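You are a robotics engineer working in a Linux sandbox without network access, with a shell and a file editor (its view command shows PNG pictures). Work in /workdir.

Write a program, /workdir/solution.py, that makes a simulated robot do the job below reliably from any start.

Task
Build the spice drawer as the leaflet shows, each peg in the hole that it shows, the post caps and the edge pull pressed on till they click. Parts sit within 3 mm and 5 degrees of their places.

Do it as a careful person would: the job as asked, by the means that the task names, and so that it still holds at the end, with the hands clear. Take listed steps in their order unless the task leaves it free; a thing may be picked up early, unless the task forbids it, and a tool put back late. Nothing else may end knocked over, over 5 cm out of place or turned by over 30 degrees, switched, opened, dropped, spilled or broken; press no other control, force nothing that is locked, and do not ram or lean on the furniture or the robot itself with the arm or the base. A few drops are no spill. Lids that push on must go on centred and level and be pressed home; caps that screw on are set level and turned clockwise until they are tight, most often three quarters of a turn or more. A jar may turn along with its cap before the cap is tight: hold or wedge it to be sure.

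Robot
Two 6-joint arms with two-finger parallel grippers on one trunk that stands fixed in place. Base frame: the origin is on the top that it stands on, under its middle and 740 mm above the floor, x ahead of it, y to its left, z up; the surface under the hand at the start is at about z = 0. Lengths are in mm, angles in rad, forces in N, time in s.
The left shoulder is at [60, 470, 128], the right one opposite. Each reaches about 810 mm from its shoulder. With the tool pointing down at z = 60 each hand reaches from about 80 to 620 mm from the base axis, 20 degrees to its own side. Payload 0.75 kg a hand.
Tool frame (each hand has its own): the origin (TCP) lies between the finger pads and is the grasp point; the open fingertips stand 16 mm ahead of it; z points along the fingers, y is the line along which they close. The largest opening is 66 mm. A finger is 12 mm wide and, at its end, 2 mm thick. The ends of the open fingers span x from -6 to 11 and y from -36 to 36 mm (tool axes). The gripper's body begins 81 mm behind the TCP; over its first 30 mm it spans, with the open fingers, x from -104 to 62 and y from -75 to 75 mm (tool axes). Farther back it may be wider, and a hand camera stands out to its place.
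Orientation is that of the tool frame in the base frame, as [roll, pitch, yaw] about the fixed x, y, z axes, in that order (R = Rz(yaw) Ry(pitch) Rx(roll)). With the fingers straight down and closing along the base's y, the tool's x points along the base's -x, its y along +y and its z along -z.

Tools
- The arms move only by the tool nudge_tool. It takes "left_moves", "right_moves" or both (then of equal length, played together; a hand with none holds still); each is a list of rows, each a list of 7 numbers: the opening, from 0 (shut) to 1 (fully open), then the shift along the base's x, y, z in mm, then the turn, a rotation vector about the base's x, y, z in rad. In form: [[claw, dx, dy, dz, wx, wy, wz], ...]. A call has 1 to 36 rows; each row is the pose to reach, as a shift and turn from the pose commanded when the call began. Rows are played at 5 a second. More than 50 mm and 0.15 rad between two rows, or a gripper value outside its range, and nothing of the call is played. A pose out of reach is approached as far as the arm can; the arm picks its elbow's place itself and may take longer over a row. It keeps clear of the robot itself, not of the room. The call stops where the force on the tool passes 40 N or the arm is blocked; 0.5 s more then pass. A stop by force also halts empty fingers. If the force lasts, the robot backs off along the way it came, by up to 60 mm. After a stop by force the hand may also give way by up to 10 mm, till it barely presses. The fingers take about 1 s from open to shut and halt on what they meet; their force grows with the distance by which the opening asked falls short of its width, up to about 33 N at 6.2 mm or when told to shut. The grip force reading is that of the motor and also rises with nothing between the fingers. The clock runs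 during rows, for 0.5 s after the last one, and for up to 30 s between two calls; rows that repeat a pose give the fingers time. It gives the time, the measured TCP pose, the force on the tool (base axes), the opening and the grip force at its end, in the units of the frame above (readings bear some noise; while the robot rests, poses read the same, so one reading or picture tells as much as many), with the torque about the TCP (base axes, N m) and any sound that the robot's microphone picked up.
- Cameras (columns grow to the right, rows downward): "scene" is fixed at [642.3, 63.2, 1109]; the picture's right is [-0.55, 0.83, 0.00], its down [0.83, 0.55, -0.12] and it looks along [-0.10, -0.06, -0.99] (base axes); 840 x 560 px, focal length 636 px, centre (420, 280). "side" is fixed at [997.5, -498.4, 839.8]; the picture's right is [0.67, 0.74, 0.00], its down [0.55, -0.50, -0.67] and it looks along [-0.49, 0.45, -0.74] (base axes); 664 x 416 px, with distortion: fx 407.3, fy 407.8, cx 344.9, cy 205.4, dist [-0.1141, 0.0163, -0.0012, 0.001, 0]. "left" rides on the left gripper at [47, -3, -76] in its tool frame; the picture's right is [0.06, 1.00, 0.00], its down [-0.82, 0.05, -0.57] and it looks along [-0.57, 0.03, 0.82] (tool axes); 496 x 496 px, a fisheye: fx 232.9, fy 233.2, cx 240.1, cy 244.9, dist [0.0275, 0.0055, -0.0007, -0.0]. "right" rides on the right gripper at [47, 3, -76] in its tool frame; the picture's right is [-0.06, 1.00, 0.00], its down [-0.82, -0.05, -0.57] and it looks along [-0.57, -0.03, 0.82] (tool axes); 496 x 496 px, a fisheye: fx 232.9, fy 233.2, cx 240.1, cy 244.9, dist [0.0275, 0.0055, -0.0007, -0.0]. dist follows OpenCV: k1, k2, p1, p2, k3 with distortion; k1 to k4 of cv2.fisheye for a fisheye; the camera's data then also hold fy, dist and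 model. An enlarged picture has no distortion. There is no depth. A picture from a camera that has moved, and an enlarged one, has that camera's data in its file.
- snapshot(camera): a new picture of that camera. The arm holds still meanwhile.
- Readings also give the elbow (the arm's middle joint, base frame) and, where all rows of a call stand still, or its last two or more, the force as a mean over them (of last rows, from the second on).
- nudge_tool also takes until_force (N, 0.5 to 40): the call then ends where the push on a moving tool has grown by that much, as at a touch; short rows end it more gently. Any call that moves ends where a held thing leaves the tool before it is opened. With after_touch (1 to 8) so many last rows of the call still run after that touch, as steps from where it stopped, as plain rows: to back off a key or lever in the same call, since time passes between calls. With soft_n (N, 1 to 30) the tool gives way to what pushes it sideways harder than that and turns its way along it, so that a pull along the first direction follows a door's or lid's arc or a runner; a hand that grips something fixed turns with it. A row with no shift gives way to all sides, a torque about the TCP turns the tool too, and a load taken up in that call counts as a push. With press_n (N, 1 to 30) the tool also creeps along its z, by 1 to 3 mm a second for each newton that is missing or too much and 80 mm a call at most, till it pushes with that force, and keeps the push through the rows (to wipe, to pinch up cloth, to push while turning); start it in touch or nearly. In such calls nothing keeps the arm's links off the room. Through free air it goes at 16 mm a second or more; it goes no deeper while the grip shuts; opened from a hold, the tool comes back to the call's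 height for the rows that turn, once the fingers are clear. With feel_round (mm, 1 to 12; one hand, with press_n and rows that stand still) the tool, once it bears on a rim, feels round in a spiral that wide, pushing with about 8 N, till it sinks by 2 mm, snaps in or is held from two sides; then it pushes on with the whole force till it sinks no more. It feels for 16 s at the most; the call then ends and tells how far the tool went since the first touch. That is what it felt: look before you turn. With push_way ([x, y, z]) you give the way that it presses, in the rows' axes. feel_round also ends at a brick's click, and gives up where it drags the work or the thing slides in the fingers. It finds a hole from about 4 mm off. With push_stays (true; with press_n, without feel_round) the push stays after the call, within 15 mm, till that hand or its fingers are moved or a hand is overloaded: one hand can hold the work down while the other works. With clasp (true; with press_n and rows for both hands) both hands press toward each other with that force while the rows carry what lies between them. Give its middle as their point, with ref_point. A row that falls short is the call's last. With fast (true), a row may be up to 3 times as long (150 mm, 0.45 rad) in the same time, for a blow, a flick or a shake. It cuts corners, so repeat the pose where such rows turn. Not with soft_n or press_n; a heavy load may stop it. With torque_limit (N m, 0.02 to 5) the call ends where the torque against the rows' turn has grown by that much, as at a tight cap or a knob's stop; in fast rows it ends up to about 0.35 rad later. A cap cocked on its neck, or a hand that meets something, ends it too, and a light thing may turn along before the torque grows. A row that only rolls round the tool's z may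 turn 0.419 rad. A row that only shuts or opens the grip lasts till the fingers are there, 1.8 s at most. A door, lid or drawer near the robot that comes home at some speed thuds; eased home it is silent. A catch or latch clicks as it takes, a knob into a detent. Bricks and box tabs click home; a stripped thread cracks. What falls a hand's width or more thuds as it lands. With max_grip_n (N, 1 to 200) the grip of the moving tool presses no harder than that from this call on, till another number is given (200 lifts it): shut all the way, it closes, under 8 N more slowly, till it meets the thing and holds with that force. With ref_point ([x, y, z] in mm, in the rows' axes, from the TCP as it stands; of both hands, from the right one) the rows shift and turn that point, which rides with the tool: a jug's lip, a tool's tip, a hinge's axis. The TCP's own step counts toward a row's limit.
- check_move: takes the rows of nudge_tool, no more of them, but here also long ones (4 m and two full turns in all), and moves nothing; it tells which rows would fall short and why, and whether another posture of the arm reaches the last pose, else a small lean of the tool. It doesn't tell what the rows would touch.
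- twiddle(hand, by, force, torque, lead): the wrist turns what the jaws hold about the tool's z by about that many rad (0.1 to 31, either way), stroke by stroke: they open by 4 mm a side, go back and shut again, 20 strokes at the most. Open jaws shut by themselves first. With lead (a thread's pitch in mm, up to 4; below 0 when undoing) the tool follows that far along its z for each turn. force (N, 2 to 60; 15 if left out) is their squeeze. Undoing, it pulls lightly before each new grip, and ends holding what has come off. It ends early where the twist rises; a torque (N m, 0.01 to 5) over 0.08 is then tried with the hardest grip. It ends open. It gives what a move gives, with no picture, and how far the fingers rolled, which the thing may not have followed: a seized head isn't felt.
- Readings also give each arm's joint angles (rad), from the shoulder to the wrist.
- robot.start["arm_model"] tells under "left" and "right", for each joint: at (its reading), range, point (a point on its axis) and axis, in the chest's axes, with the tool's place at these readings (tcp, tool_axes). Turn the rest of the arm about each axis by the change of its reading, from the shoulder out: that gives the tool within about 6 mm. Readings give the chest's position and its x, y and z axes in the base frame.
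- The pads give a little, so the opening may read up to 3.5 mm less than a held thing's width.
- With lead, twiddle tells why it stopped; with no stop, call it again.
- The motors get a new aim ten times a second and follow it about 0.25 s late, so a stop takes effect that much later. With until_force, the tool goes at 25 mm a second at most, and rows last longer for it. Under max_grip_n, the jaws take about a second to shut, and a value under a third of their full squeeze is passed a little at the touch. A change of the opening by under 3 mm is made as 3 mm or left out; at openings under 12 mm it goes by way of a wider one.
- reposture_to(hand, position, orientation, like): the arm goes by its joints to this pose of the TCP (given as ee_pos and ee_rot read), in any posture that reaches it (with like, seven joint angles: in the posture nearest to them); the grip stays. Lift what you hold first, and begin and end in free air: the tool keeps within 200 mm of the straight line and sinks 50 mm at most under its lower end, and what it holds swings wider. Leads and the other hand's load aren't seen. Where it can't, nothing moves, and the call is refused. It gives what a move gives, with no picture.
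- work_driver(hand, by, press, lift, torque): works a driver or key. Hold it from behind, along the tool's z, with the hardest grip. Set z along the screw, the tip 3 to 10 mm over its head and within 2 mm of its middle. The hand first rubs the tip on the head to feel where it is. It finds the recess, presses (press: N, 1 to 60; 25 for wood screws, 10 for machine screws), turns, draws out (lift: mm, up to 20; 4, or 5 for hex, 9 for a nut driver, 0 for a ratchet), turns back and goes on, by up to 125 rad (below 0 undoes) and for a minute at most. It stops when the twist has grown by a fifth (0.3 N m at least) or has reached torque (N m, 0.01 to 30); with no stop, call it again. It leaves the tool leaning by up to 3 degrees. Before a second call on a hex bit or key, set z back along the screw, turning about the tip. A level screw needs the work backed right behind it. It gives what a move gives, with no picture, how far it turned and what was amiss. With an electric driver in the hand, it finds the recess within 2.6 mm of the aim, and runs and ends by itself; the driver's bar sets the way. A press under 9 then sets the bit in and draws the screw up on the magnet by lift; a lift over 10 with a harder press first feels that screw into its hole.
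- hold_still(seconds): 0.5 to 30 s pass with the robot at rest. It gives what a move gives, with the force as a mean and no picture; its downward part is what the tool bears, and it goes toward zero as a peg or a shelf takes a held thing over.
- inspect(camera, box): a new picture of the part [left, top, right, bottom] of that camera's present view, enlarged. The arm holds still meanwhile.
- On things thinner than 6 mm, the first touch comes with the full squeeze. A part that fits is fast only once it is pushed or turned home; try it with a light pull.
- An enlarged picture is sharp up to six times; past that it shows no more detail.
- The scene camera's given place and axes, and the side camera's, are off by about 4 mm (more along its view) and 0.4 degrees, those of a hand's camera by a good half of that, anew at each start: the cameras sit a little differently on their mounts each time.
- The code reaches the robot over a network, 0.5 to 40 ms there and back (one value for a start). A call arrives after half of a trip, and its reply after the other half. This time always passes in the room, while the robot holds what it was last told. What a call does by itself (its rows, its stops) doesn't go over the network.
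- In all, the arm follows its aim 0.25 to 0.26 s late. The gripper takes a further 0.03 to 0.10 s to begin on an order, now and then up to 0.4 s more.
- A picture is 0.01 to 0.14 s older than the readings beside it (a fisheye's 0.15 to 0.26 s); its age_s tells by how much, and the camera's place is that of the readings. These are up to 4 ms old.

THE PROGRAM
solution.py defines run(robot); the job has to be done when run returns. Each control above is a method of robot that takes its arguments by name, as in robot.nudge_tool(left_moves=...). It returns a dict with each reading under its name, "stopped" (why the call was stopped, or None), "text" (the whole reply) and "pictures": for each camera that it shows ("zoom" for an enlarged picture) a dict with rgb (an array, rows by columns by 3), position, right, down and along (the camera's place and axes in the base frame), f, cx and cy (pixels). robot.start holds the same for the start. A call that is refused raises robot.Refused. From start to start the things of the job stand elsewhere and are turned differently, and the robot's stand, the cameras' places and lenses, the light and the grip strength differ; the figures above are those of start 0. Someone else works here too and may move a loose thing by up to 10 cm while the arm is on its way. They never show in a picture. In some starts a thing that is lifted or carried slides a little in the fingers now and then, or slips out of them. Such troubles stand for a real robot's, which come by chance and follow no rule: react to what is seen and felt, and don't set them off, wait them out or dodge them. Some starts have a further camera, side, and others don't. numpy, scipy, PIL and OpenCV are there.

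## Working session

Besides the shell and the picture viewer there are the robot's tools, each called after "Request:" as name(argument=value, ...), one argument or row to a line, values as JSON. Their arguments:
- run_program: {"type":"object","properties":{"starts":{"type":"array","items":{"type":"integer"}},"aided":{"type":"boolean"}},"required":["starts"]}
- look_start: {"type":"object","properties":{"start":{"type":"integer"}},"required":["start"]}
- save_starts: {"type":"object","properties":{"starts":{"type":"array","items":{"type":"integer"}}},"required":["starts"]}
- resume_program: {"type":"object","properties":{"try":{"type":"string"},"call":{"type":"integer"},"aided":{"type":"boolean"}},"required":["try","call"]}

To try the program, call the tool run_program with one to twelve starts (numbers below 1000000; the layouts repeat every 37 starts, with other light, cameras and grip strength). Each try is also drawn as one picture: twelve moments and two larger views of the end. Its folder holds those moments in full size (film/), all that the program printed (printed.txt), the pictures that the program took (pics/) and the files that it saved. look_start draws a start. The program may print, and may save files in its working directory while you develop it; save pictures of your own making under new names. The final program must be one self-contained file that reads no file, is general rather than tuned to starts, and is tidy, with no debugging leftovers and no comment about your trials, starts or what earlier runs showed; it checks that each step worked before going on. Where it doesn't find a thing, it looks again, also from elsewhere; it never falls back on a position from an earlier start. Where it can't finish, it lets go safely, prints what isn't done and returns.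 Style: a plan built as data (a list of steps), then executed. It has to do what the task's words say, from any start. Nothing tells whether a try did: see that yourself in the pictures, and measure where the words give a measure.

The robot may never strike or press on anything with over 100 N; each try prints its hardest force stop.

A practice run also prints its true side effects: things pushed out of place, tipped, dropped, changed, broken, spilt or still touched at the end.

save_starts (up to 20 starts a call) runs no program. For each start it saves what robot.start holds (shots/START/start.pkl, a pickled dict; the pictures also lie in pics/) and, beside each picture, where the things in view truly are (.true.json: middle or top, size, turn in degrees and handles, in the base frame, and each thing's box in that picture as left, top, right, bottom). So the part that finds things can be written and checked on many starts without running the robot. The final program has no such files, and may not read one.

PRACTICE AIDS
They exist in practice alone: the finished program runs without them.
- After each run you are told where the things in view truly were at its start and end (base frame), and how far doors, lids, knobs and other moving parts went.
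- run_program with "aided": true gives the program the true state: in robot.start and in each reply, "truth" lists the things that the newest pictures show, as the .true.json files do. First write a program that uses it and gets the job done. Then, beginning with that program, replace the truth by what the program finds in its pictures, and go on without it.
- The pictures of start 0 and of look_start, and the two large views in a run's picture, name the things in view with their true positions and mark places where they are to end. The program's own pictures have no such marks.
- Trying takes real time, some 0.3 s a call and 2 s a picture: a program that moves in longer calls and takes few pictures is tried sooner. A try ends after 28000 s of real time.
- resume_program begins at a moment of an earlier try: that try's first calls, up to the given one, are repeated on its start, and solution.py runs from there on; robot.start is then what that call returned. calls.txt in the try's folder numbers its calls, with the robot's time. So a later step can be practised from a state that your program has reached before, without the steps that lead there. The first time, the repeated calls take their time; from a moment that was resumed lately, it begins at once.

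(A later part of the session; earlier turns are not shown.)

```bash
cd /workdir && cat src/work.py
```

```text
# ---------------------------------------------------------------- fitting the parts

SINK = 6.0
SEATED, UNSEATED = (1.5, 1, 4, 2, 2, 2), offset_grid((6, 2), (6, 2), (14, 2), (6, 3), (6, 2), 0)


@dataclass
class Step:
    """One part to fit: its place on the drawer bottom, how it goes in, and the heights over its place at which it may catch.
    It is let go drop mm over its place, and brought in with its outer side lowered by the angle dip."""
    kind: Kind
    place: np.ndarray
    how: object
    ledges: tuple
    drop: float = 0.0
    dip: float = 0.0
    part: Thing = None

    def __str__(self):
        return f"the {self.kind.name} at ({self.place[0, 3]:.0f}, {self.place[1, 3]:.0f}) on the drawer bottom"

    @property
    def release(self):
        return shifted(self.place, UP * self.drop)

    @property
    def rise(self):
        return self.ledges[0] + 14 - self.drop

    @property
    def outward(self):
        return unit(np.sign(self.place[:3, 3]) * (1, 1, 0))

    def strain(self, arm, board, G):
        """What it costs an arm with these grips to dip the part."""
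        dipped = turned_about(self.place, self.place[:3, 3], np.cross(UP, self.outward) * self.dip)
        return awkwardness(arm.posture(board @ dipped @ G)) / 2 if self.dip else 0.0

    @property
    def done(self):
        return self.part is not None and self.part.fitted

    def do(self, cell):
        for fixture in cell.fixtures:
            if fixture is cell.board or any(part.holder is fixture for part in cell.loose(self.kind)):
                follow(cell, fixture)
        fit_part(cell, self)

    def costs(self, cell, arm):
        """What it costs an arm to fit its load as it holds it, for each turn that leaves the part the same."""
        G = self.kind.turns @ inv(arm.load.local)
        cost = access_cost(arm, cell.board.T @ self.release @ G, arm.load_width, self.rise, RELEASE_SPREAD, cell.obstacles())
        return cost + self.strain(arm, cell.board.T, G)


class Fitting:
    """An arm with a part over the place where the part belongs, and the other hand looking on.
    Offsets are poses of the part in the frame of that place; lag is how far the arm trails them on its way down."""

    def __init__(self, cell, arm, step):
        self.cell, self.arm, self.step, self.part, self.lag = cell, arm, step, arm.load, SAME
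        places = step.place @ step.kind.turns
        reach = reach_cost(arm, cell.board.T @ places @ inv(self.part.local), 0)
        self.place = places[np.argmin(np.minimum(step.costs(cell, arm), 50 + np.minimum(reach, 50)))]
        self.outward = step.outward @ self.place[:3, :3]
        cell.travel_near(arm, [self.tool(at(0, 0, step.ledges[0] + extra)) for extra in (40, 30, 20, 14)])
        cell.watch(arm, self.goal @ np.array([at(0, 0, step.ledges[0] + 3), at(0, 0, step.drop)]))
        gripped = self.part.local
        self.look(np.zeros(3))
        distance, angle = gap(inv(gripped), inv(self.part.local))
        if (distance > 6 or angle > 6 * DEG) and np.isinf(step.costs(cell, arm).min()):
            raise Trouble(f"the {step.kind.name} has slid too far in the fingers")

    @property
    def goal(self):
        return self.cell.board.T @ self.place

    @property
    def offset(self):
        return inv(self.goal) @ self.part.T

    def tool(self, offset):
        return self.goal @ inv(self.lag) @ offset @ inv(self.part.local)

    def where(self, point):
        """How far a point of the part is from where it belongs."""
        return apply(self.offset, point) - point

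    def look(self, nose):
        points = np.vstack([around(apply(T, nose), 22) for T in (self.part.T, self.goal @ at(0, 0, self.step.ledges[0]))])
        look_at_load(self.cell, self.arm, self.cell.drawer, points)
        state(self, 'look', nose)  #dev

    def try_bearing(self, offsets, point, force=0.0, aside=(0, 0, 0), speed=2.0):
        """Goes through the offsets with a point of the part pressing down by a force (lightly, if that is None) and aside."""
        point = apply(self.part.local, point)
        force = SINK / self.arm.give(point)[2, 2] if force is None else force
        ran = self.arm.bear([self.tool(o) for o in offsets], self.goal[:3, :3] @ aside - UP * force, point, speed)
        check_hold(self.arm)
        return ran

    def bear(self, *how, **more):
        if not self.try_bearing(*how, **more):
            raise Trouble(f"the {self.part.kind.name} met with too much force")

    def line_up(self, nose, start, offset, tolerance):
        """Comes from start to an offset, each time by the same way so that the joints' friction acts alike,
        till the nose is over its spot within the tolerance."""
        for attempt in range(4):
            self.bear([start], nose, speed=5)
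            self.bear([offset], nose, speed=3)
            self.lag = self.offset @ inv(offset) @ self.lag
            state(self, 'lined', nose)  #dev
            if attempt == 0:
                self.look(nose)
            miss = apply(self.offset, nose) - apply(offset, nose)
            if norm(miss * (1, 1, 0.3)) < tolerance * (1 + attempt / 4):
                return

    def is_below(self, nose, height):
        """Says whether the nose has sunk below a height, as felt and then as seen."""
        state(self, 'felt', nose)  #dev
        if self.where(nose)[2] < height:
            self.look(nose)
        return self.where(nose)[2] < height

    def check_seat(self, height, *points):
        for point in points:
            miss = self.where(point)
            if miss[2] > height or norm(miss[:2]) > 6 or self.offset[2, 2] < np.cos(10 * DEG):
                raise Trouble(f"the {self.part.kind.name} didn't go home")


def state(job, tag, nose=(0, 0, 0)):  #dev
    log('  ', tag, job.where(nose), 'tilt', vec(job.offset)[3:], 'F', np.array(job.arm.reading('wrist_force')), 'call', CALLS[0])  #dev


def push_in(job):
    """Pegs and posts: lines the part up and pecks at the hole till it goes in, and presses it home."""
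    ledge = job.step.ledges[0]
    nose = np.array([0, 0, -ledge])
    sideways = unit(np.cross(UP, job.arm.T[:3, 3] - job.arm.shoulder)) @ job.goal[:3, :3]
    for peck in range(8):
        spot = rot_z(2.4 * peck)[:2, 0] * max(0, 0.3 * (peck - 1))
        job.line_up(nose, shifted(at(*spot, ledge + 14), 4 * sideways), at(*spot, ledge + 3), 0.45)
        job.bear([at(*spot, ledge - 7)], nose)
        if job.is_below(nose, ledge - 2.5):
            break
    else:
        raise Trouble(f"the {job.part.kind.name} didn't find its hole")
    for force in (6.0, 10.0):
        job.bear([at(0, 0, 2)], nose, force)
        state(job, 'home', nose)  #dev
        job.look(nose)
        if job.where(nose)[2] < 1.2:
            break
    job.check_seat(5, nose)


def slide_in(job):
    """Panels: at each ledge, works first one end in and then the other, and lowers the part home."""
    arm, ledges = job.arm, job.step.ledges
    first, second = sorted(job.part.kind.noses, key=lambda nose: -unit(apply(inv(arm.camera) @ job.part.T, nose))[2])
    along = unit(first - second)
    across = np.cross(UP, along)

    def slanted(height, other_height, shift):
        return shifted(turned_about(SAME, first, across * (other_height - height) / norm(first - second)), UP * height + along * shift)

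    def moved(nose, aside, shift=0.0):
        swung = turned_about(SAME, first, np.cross(second - first, across) * aside / norm(second - first) ** 2)
        return shifted(swung if nose is second else pose(across * aside), along * shift)

    def rub(nose, ledge, offset, shifts):
        strokes = [[moved(nose, side * width, shift), moved(nose, 0, shift)] for width, shift in zip((2.5, 4, 6, 8), shifts) for side in (1, -1)]
        for stroke in [[SAME]] + strokes:
            job.bear([move @ offset for move in stroke], nose, None)
            if job.is_below(nose, ledge - 2.5):
                return job.check_seat(ledge, nose)
        raise Trouble(f"the {job.part.kind.name} didn't find its way in")

    for ledge in ledges:
        job.line_up(first, moved(first, 4) @ slanted(ledge + 9, ledge + 16, -2), slanted(ledge + 3, ledge + 12, -2), 0.7)
        rub(first, ledge, slanted(ledge, ledge + 10, -2), (0, 0, -1, 1))
        job.bear([slanted(ledge - 6, ledge + 8, -2)], first)
        job.line_up(second, moved(second, 4) @ slanted(ledge - 6, ledge + 9, 2.5), slanted(ledge - 7, ledge + 3, 2.5), 0.9)
        rub(second, ledge, slanted(ledge - 7, ledge, 2.5), (0, 0, 1.5, -1.5))
        job.bear([slanted(ledge - 9, ledge - 8, 1)], first)
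    middle, height = apply(inv(job.part.local), (0, 0, 0)), ledges[-1] - 8
    while height > job.step.drop:
        height = max(height - 20, job.step.drop)
        job.bear([at(0, 0, height)], middle, speed=4)
        state(job, 'lower', first)  #dev
        job.check_seat(height + 12, middle)
    if not job.step.drop:
        job.bear([SAME], middle, 2.0)
    job.look(first)
    job.check_seat(job.step.drop + 8, first, second)


def hook_over(job, nose, slant=SAME):
    """Dips a rim over the outer side of its seat, draws it in against that side, and levels it till the inner rim drops too."""
    ledge, out = job.step.ledges[0], job.outward

    def dipped(aside, height, share=1.0):
        return shifted(turned_about(SAME, nose, np.cross(UP, out) * job.step.dip * share) @ slant, out * aside + UP * height)

    job.arm.go(job.tool(dipped(0, ledge + 14, 0.5)), speed=8)
    job.look(nose)
    job.arm.go(job.tool(dipped(5, ledge + 6)), speed=3)
    state(job, 'near', nose)  #dev
    job.bear([dipped(5, ledge)], nose, 1.2)
    state(job, 'down', nose)  #dev
    for pull in (2.0, 3.0):
        job.bear([dipped(-3, ledge)], nose, 1.2, -pull * out)
        state(job, 'drawn', nose)  #dev
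        job.bear([dipped(-3, ledge, -0.2)], nose, 1.5, -pull * out)
        state(job, 'level', nose)  #dev
        job.bear([dipped(0, ledge - 4, 0)], nose, 2.0)
        state(job, 'back', nose)  #dev
        if job.where(nose)[2] < ledge - 3:
            return
    raise Trouble(f"the {job.part.kind.name} didn't slip over its seat")


def press_home(job):
    """Presses harder and harder, keeping the part centred, till it has been felt to snap down."""
    aside, levels, middle = np.zeros(2), [], np.zeros(3)
    for force in range(4, 41, 4):
        if not job.try_bearing([at(*aside, 1)], middle, force):
            break
        aside -= 0.7 * job.where(middle)[:2]
        levels.append(job.where(middle)[2])
        state(job, 'force %d' % force)  #dev
        felt = job.arm.reading("wrist_force")[2]
        if felt > (27 if (np.diff(levels[1:]) < -0.6).any() else 33) or levels[-1] < -3:
            break
    job.arm.relax()
    job.look(middle)
    job.check_seat(5, middle)


def cap_on(job):
    hook_over(job, np.array([0, 0, -job.step.ledges[0]]))
    press_home(job)


def pull_on(job):
    """Sets the pull astride the front with one end low, slides that end against the end of the notch, and lowers the other."""
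    along = np.array([0, 1, 0]) * np.sign((inv(job.goal) @ job.arm.T)[1, 2] + 1e-9) * -1
    end = 40 * along
    slant = shifted(turned_about(SAME, end, np.cross(UP, along) * 4 * DEG), -4 * along)
    hook_over(job, end - UP * job.step.ledges[0], slant)
    job.bear([slant], end, 2.0)
    state(job, 'sunk', end)  #dev
    job.look(end)
    job.bear([shifted(slant, 6 * along)], end, 1.5, 1.5 * along)
    state(job, 'slid', end)  #dev
    job.bear([pose(2 * along)], np.zeros(3), 2.0, 1.0 * along)
    state(job, 'flat', end)  #dev
    job.look(end)
    press_home(job)


def check_fit(cell, arm, part):
    """Looks how a part that has been let go sits; if it isn't in its place, it counts as loose again."""
    place = part.T
    points = np.vstack([part.corners, around(place[:3, 3], 35)])
    body = cell.from_hands({arm: points, arm.other: points}, {part: SEATED}, cell.drawer, UNSEATED)[part]
    miss = as_vector(inv(place) @ body.T)
    log('  seat', part.kind.name, '%.2f/%d' % (body.score, body.count), vec(inv(place) @ body.T))  #dev
    if body.score < SEEN:
        cell.forget(part)
    elif miss[2] > 2.8 or norm(miss[:2]) > 4.5 or norm(miss[3:]) > 8 * DEG:
        part.put(body.T, cell.board)
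        part.fitted = False
    else:
        return
    raise Trouble(f"the {part.kind.name} didn't stay in its place")


def fit_part(cell, step):
    """Fetches a part, fits it, lets go and checks how it sits."""
    arm = fetch(cell, step)
    job = Fitting(cell, arm, step)
    step.how(job)
    step.part, job.part.fitted = job.part, True
    release(arm, job.goal, cell.board)
    check_fit(cell, arm, job.part)
    cell.park(arm.other, arm)


# ---------------------------------------------------------------- sliding the drawer within reach

FINGERTIP, SQUEEZE = np.array([0.0, 0.0, 14.0]), 8.0


def stances(cell, steps):
    """Poses for the drawer near the one it first had, with a cost for how hard the steps that are left would be there; the best first."""
    start = cell.board.T
    poses = np.array([start] + [pose((x, y, 0)) @ cell.home @ rot_z(degrees * DEG)
                                for x in (0, -10, -20, -30) for y in range(-24, 25, 12) for degrees in range(-24, 25, 3)])
    others = Blocks.joined([t.kind.shape.blocks.at(t.T) for t in cell.things if t not in cell.drawer])
    room = np.min([BOTTOM.blocks.at(np.array([blend(start, T, s) for T in poses])).clearance(others) for s in (0.5, 1)], 0)
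    distance, angle = np.array([gap(start, T) for T in poses]).T
    cost = np.where(distance + angle > 1e-3, 1 + 2 * ramp(room, 10, 4) + 100 * (room < 3) + distance / 40 + angle, 0)
    built = [BOTTOM.blocks]
    for step in steps:
        if not step.done:
            G, width, weakness = step.kind.grips
            G = (step.kind.turns[:, None] @ G).reshape(-1, 4, 4)
            width, weakness = np.tile(width, len(step.kind.turns)), np.tile(weakness + step.kind.blindness(), len(step.kind.turns))
            some = cell.random.permutation(np.flatnonzero((G[:, 2, 2] < 0) & (weakness < 4)))[:500]
            weakness = weakness[some] + tightness(step.release @ G[some], width[some], RELEASE_SPREAD, Blocks.joined(built))
            grips = Grips(None, G[some], width[some], weakness).sample(120)
            least = np.min([(reach_cost(arm, poses[:, None] @ step.release @ grips.G, step.rise) + step.strain(arm, poses[:, None], grips.G)
                             + grips.cost).min(1) for arm in cell.arms], 0)
            cost += np.minimum(least, 10) ** 2 / 4
        built.append(step.kind.shape.blocks.at(step.place))
    log('  stance', vec(inv(start) @ poses[cost.argmin()]), '%.1f' % cost.min(), 'room %.1f' % room[cost.argmin()], 'as is %.1f' % cost[(distance + angle).argmin()])  #dev
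    return poses[np.argsort(cost)]


def pinch_poses(cell, goal):
    """For each hand, the tool's pose on the drawer bottom with its shut fingers just off the side edge; None if there is no room."""
    board, holds = cell.board, {}
    heading, pitch, roll = (a.ravel() for a in np.meshgrid(np.arange(-180, 180, 10) * DEG, np.arange(0.1, 1.05, 0.1), (0, np.pi)))
    skew = 40 * np.clip(yaw_of(inv(board.T) @ goal) / (10 * DEG), -1, 1)
    for arm, side in zip(cell.arms, SIDE.values()):
        tools = np.concatenate([tool_pose((x - side * skew, 148 * side, -10), heading, pitch) @ rot_z(roll) @ pose(-FINGERTIP) for x in (-40, -15, 10)])
        own = Blocks.joined([t.kind.shape.blocks.at(t.local if t.fitted else SAME) for t in cell.drawer])
        cost = tightness(shifted(tools, (0, 4 * side, 0)), np.zeros(len(tools)), 0, own) + 6 * (tools[:, 1, 2] * side + 0.45) ** 2
        cost += np.max([access_cost(arm, blend(board.T, goal, s) @ tools, 0, 40, 0, cell.obstacles(*cell.drawer)) for s in (0, 0.5, 1)], 0)
        if np.isinf(cost.min()):
            return None
        holds[arm] = tools[cost.argmin()]
        log('  pinch', arm.hand, '%.1f' % cost.min(), apply(tools[cost.argmin()], FINGERTIP), tools[cost.argmin()][:3, 2] * 10)  #dev
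    return holds


def slide_drawer(cell, goal, holds):
    """Pinches the drawer bottom by its side edges between both hands' fingertips and slides it to a new pose."""
    board, start = cell.board, cell.board.T
    for arm, hold in holds.items():
        beside = start @ shifted(hold, (0, 4 * arm.side, 0))
        arm.grip(0)
        cell.travel_near(arm, [beside @ at(0, 0, -back) for back in (70, STAND_OFF)])
        cell.believe(cell.from_hands({arm: around(apply(beside, FINGERTIP), 60)}, {}, cell.drawer + cell.fixtures))
        arm.go(beside @ at(0, 0, -STAND_OFF), beside, speed=6)
    drag = {arm: np.zeros(3) for arm in holds}

    def push(way, squeeze):
        aims = {arm: arm.aims_along(arm.joints_for(way @ hold), drag[arm] - way[:, :3, 1] * arm.side * squeeze, FINGERTIP) for arm, hold in holds.items()}
        if not play(cell.link, aims):
            raise Trouble("the arms met something as they slid the drawer")
        log('  tips', [apply(inv(way[-1]) @ arm.T, FINGERTIP) for arm in holds], [np.array(arm.reading('wrist_force')) for arm in holds], [d.copy() for d in drag.values()])  #dev

    holds = {arm: shifted(hold, (0, -6 * arm.side, 0)) for arm, hold in holds.items()}
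    for squeeze in (1.0, SQUEEZE / 2):
        push(np.array([start] * 6), squeeze)
    holds = {arm: inv(start) @ arm.T for arm in holds}
    push(np.array([start] * 6), SQUEEZE)
    tips, done = np.array([apply(hold, FINGERTIP) for hold in holds.values()]), 0.0
    for share in (0.2, 0.5, 0.8, 1, 1, 1):
        meant = blend(start, goal, share)
        push(np.array([blend(start, goal, s) for s in np.linspace(done, share, 9)[1:]] + [meant]), SQUEEZE)
        now = np.array([apply(inv(meant) @ arm.T, FINGERTIP) for arm in holds])
        if abs(norm(now[0] - now[1]) - norm(tips[0] - tips[1])) > 14 or np.abs(now[:, 2] - tips[:, 2]).max() > 10:
            raise Trouble("the drawer bottom slipped from between the fingertips")
        swing = rot_z(np.cross(unit(tips[0] - tips[1]), unit(now[0] - now[1]))[2])
        board.put(meant @ shifted(swing, (now - apply(swing, tips)).mean(0) * (1, 1, 0)))
        distance, angle = gap(board.T, goal)
        log('  slid', share, vec(inv(meant) @ board.T))  #dev
        if distance < 3 and angle < DEG:
            break
        for arm, tip in zip(holds, tips):
            drag[arm][:2] += 0.8 * np.linalg.solve(arm.give(FINGERTIP)[:2, :2], (apply(meant, tip) - apply(board.T, tip))[:2])
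            drag[arm] *= min(1, 0.6 * SQUEEZE / max(norm(drag[arm]), 1e-9))
        done = share
    play(cell.link, {arm: arm.slack_aims() for arm in holds})
    for arm in holds:
        aside = shifted(arm.T, board.T[:3, 1] * 5 * arm.side)
        arm.go(aside, aside @ at(0, 0, -STAND_OFF), speed=6)
    cell.park()
    log('  believed', vec(inv(goal) @ board.T))  #dev
    look_round(cell)
    log('  seen', vec(inv(goal) @ board.T))  #dev


def bring_within_reach(cell, steps):
    """Slides the drawer, if need be, to where the steps that are left can best be done."""
    for _ in range(3):
        for goal in stances(cell, steps)[:12]:
            if max(gap(goal, cell.board.T)) < 1e-3:
                return
            holds = pinch_poses(cell, goal)
            if holds:
                slide_drawer(cell, goal, holds)
                break
```

```bash
cd /workdir && cat src/plan.py src/arm.py
```

```text
# ---------------------------------------------------------------- choosing grips and hand-overs

PICK_SPREAD, PASS_SPREAD, RELEASE_SPREAD = 20.0, 17.0, 9.0
STAND_OFF, LIFT, HAND_OVER_COST = 45.0, 32.0, 2.5


@dataclass
class Grips:
    """Grips of one hand on a part: tool poses in the part's frame, widths and costs."""
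    arm: object
    G: np.ndarray
    width: np.ndarray
    cost: np.ndarray

    def __getitem__(self, some):
        return Grips(self.arm, self.G[some], self.width[some], self.cost[some])

    def sample(self, count):
        """The best few and an even spread of the others that can be used."""
        order = np.argsort(self.cost)[:np.isfinite(self.cost).sum()]
        return self[order[np.unique((np.linspace(0, 1, count) ** 1.5 * (len(order) - 1)).astype(int))] if len(order) else order]


@dataclass
class Route:
    """The grips by which a part travels, and its poses where one hand passes it to the next."""
    cost: float
    grips: list
    meetings: list


def reach_cost(arm, tools, rise):
    """The worst awkwardness at a grip, backed off from it, and lifted with the part."""
    return np.max([awkwardness(arm.posture(T)) for T in (tools, tools @ at(0, 0, -STAND_OFF), shifted(tools, UP * rise))], 0)


def tightness(tools, widths, spread, obstacles):
    """A cost for how near the hand comes to the obstacles on its way to a grip; infinite if it touches."""
    room = np.full(len(tools), 8.0)
    for width, back in itertools.product(np.unique(widths), (0, 0.4, 1)):
        some = (widths == width) & (room > 1)
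        if some.any():
            hand = hand_blocks(min(66, width + spread), width).at(tools[some] @ at(0, 0, -back * STAND_OFF))
            room[some] = np.minimum(room[some], hand.clearance(obstacles, 8.0))
    return np.where(room > 1, 1.5 * ramp(room, 8, 1) ** 2, np.inf)


def access_cost(arm, tools, width, rise, spread, obstacles):
    """What it costs a hand to work at each of the tool poses."""
    cost, width = np.full(tools.shape[:-2], np.inf), np.broadcast_to(width, tools.shape[:-2])
    some = tools[..., 2, 2] < 0.1
    cost[some] = reach_cost(arm, tools[some], rise)
    some = np.isfinite(cost)
    cost[some] += tightness(tools[some], width[some], spread, obstacles)
    some = np.isfinite(cost)
    cost[some] += 2 / np.maximum(ramp(link_blocks(arm.shoulder, arm.posture(tools[some])).clearance(obstacles, 20.0), 4, 20), 1e-9) - 2
    return np.where(cost < 50, cost, np.inf)


def grips_at(arm, kind, T, rise, spread, obstacles, extra=0.0):
    """All of a hand's grips on a part at T: one row for each turn that leaves the part the same."""
    G, width, weakness = kind.grips
    G = kind.turns[:, None] @ G
    return Grips(arm, G, np.broadcast_to(width, G.shape[:2]), access_cost(arm, T @ G, width, rise, spread, obstacles) + weakness + extra)


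def meeting_tools(arm):
    """Poses over the middle of the table at which a hand can comfortably hold a part out."""
    grid = np.meshgrid((370, 430, 490), (-70, 0, 70), (200, 250), np.arange(-135, 16, 15) * DEG * arm.side,
                       np.arange(0, 1.7, 0.2), np.arange(-150, 151, 30) * DEG)
    x, y, z, heading, pitch, roll = (a.ravel() for a in grid)
    tools = tool_pose(np.c_[x, y, z], heading, pitch) @ rot_z(roll)
    cost = reach_cost(arm, tools, 0) + (z - 200) / 500
    return tools[cost < 1.2], cost[cost < 1.2]


def fitting_pairs(givers, takers, count):
    """For the cheapest givers' grips, the best of the takers' that can hold the part at the same time: a cost and two indices."""
    depths, radii = np.array([12, 2, -15, -45, -95, -150]), np.array([5, 7, 9, 14, 25, 35])
    spines = [g.G[:, None, :3, 3] + depths[:, None] * g.G[:, None, :3, 2] for g in (givers, takers)]
    cost = givers.cost[:, None] + takers.cost
    for i, j in itertools.product(range(len(depths)), repeat=2):
        cost[norm(spines[0][:, None, i] - spines[1][:, j]) < radii[i] + radii[j]] = np.inf
    giving, taking = (hand_blocks(g.width.max() + spread, g.width.min(), 3.0) for g, spread in ((givers, RELEASE_SPREAD), (takers, PASS_SPREAD)))
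    best, partner = np.full(len(cost), np.inf), np.zeros(len(cost), int)
    for _ in range(40):
        cost[cost >= np.minimum(best[:, None], np.sort(best)[:count][-1])] = np.inf
        a, b = np.unravel_index(np.argsort(cost, None)[:min(800, np.isfinite(cost).sum())], cost.shape)
        if not len(a):
            break
        between = inv(givers.G[a]) @ takers.G[b]
        room = taking.at(between).clearance(giving)
        some = room > 2.5
        for T in (between @ at(0, 0, -30), at(0, 0, 30) @ between):
            room[some] = np.minimum(room[some], taking.at(T[some]).clearance(giving))
        for i, j, total in zip(a, b, np.where(room > 2.5, cost[a, b] + 2 * ramp(room, 10, 2.5) ** 2, np.inf)):
            if total < best[i]:
                best[i], partner[i] = total, j
        cost[a, b] = np.inf
    return [(best[i], i, partner[i]) for i in np.argsort(best)[:count] if np.isfinite(best[i])]


def hand_overs(kind, givers, tails, obstacles, count=30):
    """Routes that begin with one of the givers' grips and go on, by a hand-over, with one of the tails."""
    if not len(givers.G) or not tails:
        return []
    takers = Grips(givers.arm.other, *map(np.array, zip(*[(r.grips[0].G, r.grips[0].width, r.cost) for r in tails])))
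    tools, ease = meeting_tools(givers.arm)
    routes = []
    for cost, i, j in fitting_pairs(givers, takers, count):
        parts = tools @ inv(givers.G[i])
        total = ease + reach_cost(takers.arm, parts @ takers.G[j], 0)
        best = np.argsort(total)[:60:4]
        sides = [Blocks.joined([hand_blocks(g.width + PASS_SPREAD).at(parts[best] @ g.G @ at(0, 0, -back)) for back in (0, STAND_OFF)]
                               + [link_blocks(g.arm.shoulder, g.arm.posture(parts[best] @ g.G))]) for g in (givers[i], takers[j])]
        room = Blocks.joined(sides + [kind.shape.blocks.at(parts[best])]).clearance(obstacles, 25.0)
        best = best[(room >= 25) & np.isfinite(total[best])]
        if len(best):
            routes.append(Route(cost + total[best[0]] + HAND_OVER_COST, [givers[i]] + tails[j].grips, [parts[best[0]]] + tails[j].meetings))
    return routes


def best_route(kind, direct, givers, ends, obstacles, most=3):
    """The cheapest of the direct routes and those with hand-overs from the givers' grips to each arm's ends (as grips_at gives them)."""
    routes, tails, turns = [Route(np.inf, [], [])] + direct, {}, kind.turns[::max(1, len(kind.turns) // 8)]
    for arm in ends:
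        last = Grips(arm, *kind.grips[:2], ends[arm].cost.min(0)).sample(220)
        tails[arm] = [Route(cost, [Grips(arm, T @ G, width, cost)], []) for T in turns for G, width, cost in zip(last.G, last.width, last.cost)]
    for more in reversed(range(most)):
        for grips in givers:
            least = grips.cost.min(initial=np.inf) + min([r.cost for r in tails[grips.arm.other]], default=np.inf) + HAND_OVER_COST
            if least < min(r.cost for r in routes):
                routes += hand_overs(kind, grips, tails[grips.arm.other], obstacles)
        if not more or np.isfinite(min(r.cost for r in routes)):
            break
        tails = {arm: hand_overs(kind, Grips(arm, *kind.grips).sample(120), tails[arm.other], obstacles, 120) for arm in ends}
    return min(routes, key=lambda r: r.cost)


def route_from_rest(kind, T, ends, obstacles, most):
    """The cheapest route for a part that rests at T."""
    direct, givers = [], []
    for arm in ends:
        starts = grips_at(arm, kind, T, LIFT, PICK_SPREAD, obstacles)
        first = starts[starts.cost.argmin(0), np.arange(starts.cost.shape[1])]
        total = first.cost + ends[arm].cost.min(0)
        direct.append(Route(total.min(), [first[total.argmin()]], []))
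        givers.append(first.sample(220))
    return best_route(kind, direct, givers, ends, obstacles, most)


# ---------------------------------------------------------------- the arms

class Trouble(Exception):
    """A move or a check that didn't come out as it should."""


class NoWay(Trouble):
    """No arm can bring a part to its place as things stand."""


class Link:
    """The robot's controls, with the latest readings."""

    def __init__(self, robot):
        self.robot, self.now = robot, dict(robot.start)
        self.lenses = {camera: View(camera, picture) for camera, picture in robot.start["pictures"].items()}

    def call(self, name, **arguments):
        try:
            reply = getattr(self.robot, name)(**arguments)
        except self.robot.Refused as refusal:
            raise Trouble(f"{name} was refused: {refusal}") from None
        self.now.update(reply)
        called(name, arguments, reply)  #dev
        return reply

    def picture(self, camera):
        return View(camera, self.call("snapshot", camera=camera)["pictures"][camera])

    def close_up(self, camera, T, points, most=6.0):
        """An enlarged picture of the points, from the camera at T."""
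        frame = self.lenses[camera].box_round(T, points, most)
        return View(camera, self.call("inspect", camera=camera, box=[int(round(b)) for b in frame])["pictures"]["zoom"])


class Arm:
    """One arm. Poses given to it are true ones: it learns how its readings err, and allows for its joints' sag and friction."""

    ERROR_SPREAD = np.r_[np.array([1.5, 1.0, 1.0, 3, 3, 4]) * DEG, 10, 10, 3, 0.4, 0.4, 0.6, np.full(3, 0.25 * DEG)]
    # In mrad: a joint's sag and friction, as a constant and for each metre of the hand's lever about it.
    SAG = np.array([[0, -6.6, 0, 0, 0, 0], [0, 55.6, 31.1, 132, 95, 0]])
    FRICTION = np.array([[5.2, 0, 7.8, 1.5, 1.4, 4.2], [0, 26.5, 0, 0, 0, 0]])
    STIFFNESS = np.array([43.0, 265.0, 227.0, 78.0, 37.0, 10.0]) * 1e3

    def __init__(self, link, hand):
        self.link, self.hand, self.side, self.base, self.other = link, hand, SIDE[hand], SHOULDER[hand], None
        self.mount = inv(self.read_pose()) @ link.lenses[hand].T
        self.error, self.sightings, self.bias = np.zeros(15), [], SAME
        self.aim, self.meant, self.aim_known = self.read_joints(), self.read_joints(), False
        self.trim, self.lead, self.push, self.claw = np.zeros(6), np.zeros(6), np.zeros(6), 1.0
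        self.load, self.load_width = None, 0.0

    def reading(self, name):
        return self.link.now[f"{self.hand}_{name}"]

    def read_pose(self):
        return pose(self.reading("ee_pos"), Rotation.from_euler("xyz", self.reading("ee_rot")).as_matrix())

    def read_joints(self):
        return joints(self.base, self.read_pose())

    @property
    def width(self):
        return self.reading("width")

    @property
    def holds(self):
        return self.width > self.load_width - 4

    def modelled(self, read, error):
        return forward(self.base + error[6:9], read + error[:6])

    @property
    def shoulder(self):
        return self.base + self.error[6:9]

    def posture(self, T):
        """The true joint angles with the tool at T."""
        return joints(self.shoulder, T)

    @property
    def T(self):
        """Where the tool truly is."""
        return self.bias @ self.modelled(self.read_joints(), self.error)

    @property
    def camera_in_tool(self):
        return self.mount @ small_pose(self.error[9:])

    @property
    def camera(self):
        return self.T @ self.camera_in_tool

    @property
    def shapes(self):
        """The hand and the links, each with its pose."""
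        hand = Shape(finger_boxes(self.width + 1) + HAND_BODY, spacing=1e3)
        return [(hand, self.T), *zip(LINKS, link_poses(self.shoulder, self.read_joints() + self.error[:6]))]

    def joints_for(self, T):
        """What the joints read with the tool truly at T."""
        return self.posture(inv(self.bias) @ T) - self.error[:6]

    def learn(self, camera, spread):
        """Takes in where the camera was seen to be, and fits the errors of the readings anew."""
        floor = np.diag(np.r_[0.5, 0.5, 0.5, np.full(3, 0.12 * DEG)] ** 2)
        self.sightings.append((self.read_joints(), inv(camera), np.linalg.cholesky(np.linalg.inv(spread + floor)).T))
        read, back, weight = (np.array(column) for column in zip(*self.sightings))

        def misses(error):
            D = back @ self.modelled(read, error) @ self.mount @ small_pose(error[9:])
            return np.einsum("nij,nj->ni", weight, np.c_[D[:, :3, 3], turn_vector(D[:, :3, :3])])

        for _ in range(2):
            r = misses(self.error)
            J = np.stack([(misses(self.error + d) - r) * 1e3 for d in np.diag(self.ERROR_SPREAD * 1e-3)], -1)
            w = 1 / (1 + (r ** 2).sum(1) / 20) if len(r) > 4 else np.ones(len(r))
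            H = np.einsum("n,nij,nik->jk", w, J, J) + np.eye(15)
            g = np.einsum("n,nij,ni->j", w, J, r) + self.error / self.ERROR_SPREAD
            self.error = self.error - np.linalg.solve(H, g) * self.ERROR_SPREAD

    def correct(self, camera):
        """Makes up, for moves nearby, what is left between the model and where the camera was seen to be."""
        self.bias = squared_up(camera @ inv(self.modelled(self.read_joints(), self.error) @ self.camera_in_tool))

    def levers(self, q, force, point):
        """The torque in each joint of a force at a point of the tool."""
        return np.r_[force, np.cross(forward(self.base, q)[:3, :3] @ point, force)] @ jacobian(q)

    def slack(self, q):
        """How far weight pulls each joint past its aim, and how far friction lets it stand off from there."""
        lever = self.levers(q, -UP, (0, 0, -130)) / 1000
        sag = (self.SAG[0] + self.SAG[1] * lever) / 1000 + self.trim
        if self.load:
            shape = self.load.kind.shape
            sag += self.levers(q, -UP * shape.weight, apply(self.load.local, shape.middle)) / self.STIFFNESS
        return sag, (self.FRICTION[0] + self.FRICTION[1] * np.abs(lever)) / 1000

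    def rows(self, aims):
        start, poses = forward(self.base, self.aim), forward(self.base, np.array(aims))
        return np.c_[np.full(len(poses), self.claw), poses[:, :3, 3] - start[:3, 3], turn_vector(poses[:, :3, :3] @ start[:3, :3].T)].tolist()

    def lose_aim(self):
        """After a stop the robot takes the place where the arm stands for its aim."""
        self.aim, self.push, self.aim_known = self.read_joints(), np.zeros(6), False
        self.stand()

    def renew_aim(self):
        """In free air, gives the arm an aim that is known again."""
        if not self.aim_known:
            aim = self.read_joints() - self.slack(self.read_joints())[0]
            T = forward(self.base, aim)
            self.link.call("reposture_to", hand=self.hand, position=T[:3, 3].tolist(),
                           orientation=Rotation.from_matrix(T[:3, :3]).as_euler("xyz").tolist())
            self.aim, self.aim_known = aim, True
            self.stand()

    def play(self, aims):
        return play(self.link, {self: aims})

    def aims_along(self, path, forces=(0, 0, 0), point=(0, 0, 0)):
        """Aims that lead each joint along the path by as much as friction holds it back, with a point of the tool pushing, eased in."""
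        aims, before = [], self.push
        for i, (q, force) in enumerate(zip(path, np.broadcast_to(forces, (len(path), 3)))):
            sag, friction = self.slack(q)
            self.push = before + (self.levers(q, force, point) / self.STIFFNESS - before) * min(1, (i + 1) / min(4, len(path)))
            self.lead = np.clip(self.lead + 4 * (q - self.meant), -friction, friction)
            self.meant = q
            aims.append(np.clip(q + self.lead + self.push - sag, JOINT_LOW, JOINT_HIGH))
        return aims

    def line(self, poses, speed):
        """Joint angles, a row apart, along straight lines from where the arm is meant to be through the poses."""
        way = [self.bias @ self.modelled(self.meant, self.error)]
        for goal in poses:
            start = way[-1]
            distance, angle = gap(start, goal)
            count = int(max(1, np.ceil(distance / speed), np.ceil(angle / min(0.12, speed / 150))))
            way += [blend(start, goal, (i + 1) / count) for i in range(count)]
        return self.joints_for(np.array(way[1:]))

    def glide(self, path):
        """Follows joint angles through free air, and trims the sag by where the arm comes to rest."""
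        aims = self.aims_along(path)
        if not self.play(aims + aims[-1:]):
            raise Trouble(f"the {self.hand} arm met something")
        miss = self.read_joints() - self.meant
        missed(self, miss)  #dev
        self.trim = 0.9 * self.trim + 0.2 * np.clip(miss, -0.01, 0.01)
        self.stand()

    def stand(self):
        """Takes the place where the arm stands for the one that is meant."""
        self.meant = self.read_joints()
        sag, friction = self.slack(self.meant)
        self.lead = np.clip(self.aim - self.push + sag - self.meant, -friction, friction)

    def go(self, *poses, speed=25.0):
        self.glide(self.line(poses, speed))

    def swing(self, *postures):
        """Goes through the joint angles, straight in joint space and easing at each."""
        path = [self.meant]
        for q in postures:
            count = int(np.abs((q - path[-1]) * [1, 1, 0.8, 0.6, 0.6, 0.6]).max() / 0.06) + 3
            path += list(path[-1] + (q - path[-1]) * (1 - np.cos(np.linspace(0, np.pi, count + 1)[1:, None])) / 2)
        self.glide(path[1:])

    def bear(self, poses, force, point, speed=3.0):
        """Goes through poses with a point of the tool pushing by a force; says whether it ran to the end."""
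        path = list(self.line(poses, speed))
        return self.play(self.aims_along(path + path[-1:] * max(1, 4 - len(path)), force, point))

    def give(self, point):
        """The matrix that tells how far a point of the tool gives to a force."""
        J = np.array([self.levers(self.meant, axis, point) for axis in np.eye(3)])
        return J / self.STIFFNESS @ J.T

    def slack_aims(self):
        """Aims that take the strain off the arm where it stands."""
        self.stand()
        self.lead = np.zeros(6)
        return self.aims_along([self.meant] * 4)

    def relax(self):
        self.play(self.slack_aims())

    def grip(self, width, rows=1):
        self.claw = min(1.0, width / 66)
        self.play([self.aim] * rows)


def play(link, aims):
    """Sends the arms' joint aims together, a row for each and more where they lie far apart; says whether all were played."""
    arms, steps = list(aims), []
    way = np.array([[arm.aim, *aims[arm]] for arm in arms]).transpose(1, 0, 2)
    for last, aim in zip(way, way[1:]):
        distance, angle = np.max([gap(forward(arm.base, a), forward(arm.base, b)) for arm, a, b in zip(arms, last, aim)], 0)
        steps += list(np.linspace(last, aim, int(max(distance / 42, angle / 0.13)) + 2)[1:])
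    for first in range(0, len(steps), 36):
        batch = dict(zip(arms, np.transpose(steps[first:first + 36], (1, 0, 2))))
        stopped = link.call("nudge_tool", **{arm.hand + "_moves": arm.rows(batch[arm]) for arm in arms})["stopped"]
        for arm in arms:
            arm.aim = batch[arm][-1]
            if stopped:
                arm.lose_aim()
        if stopped:
            return False
    return True
```

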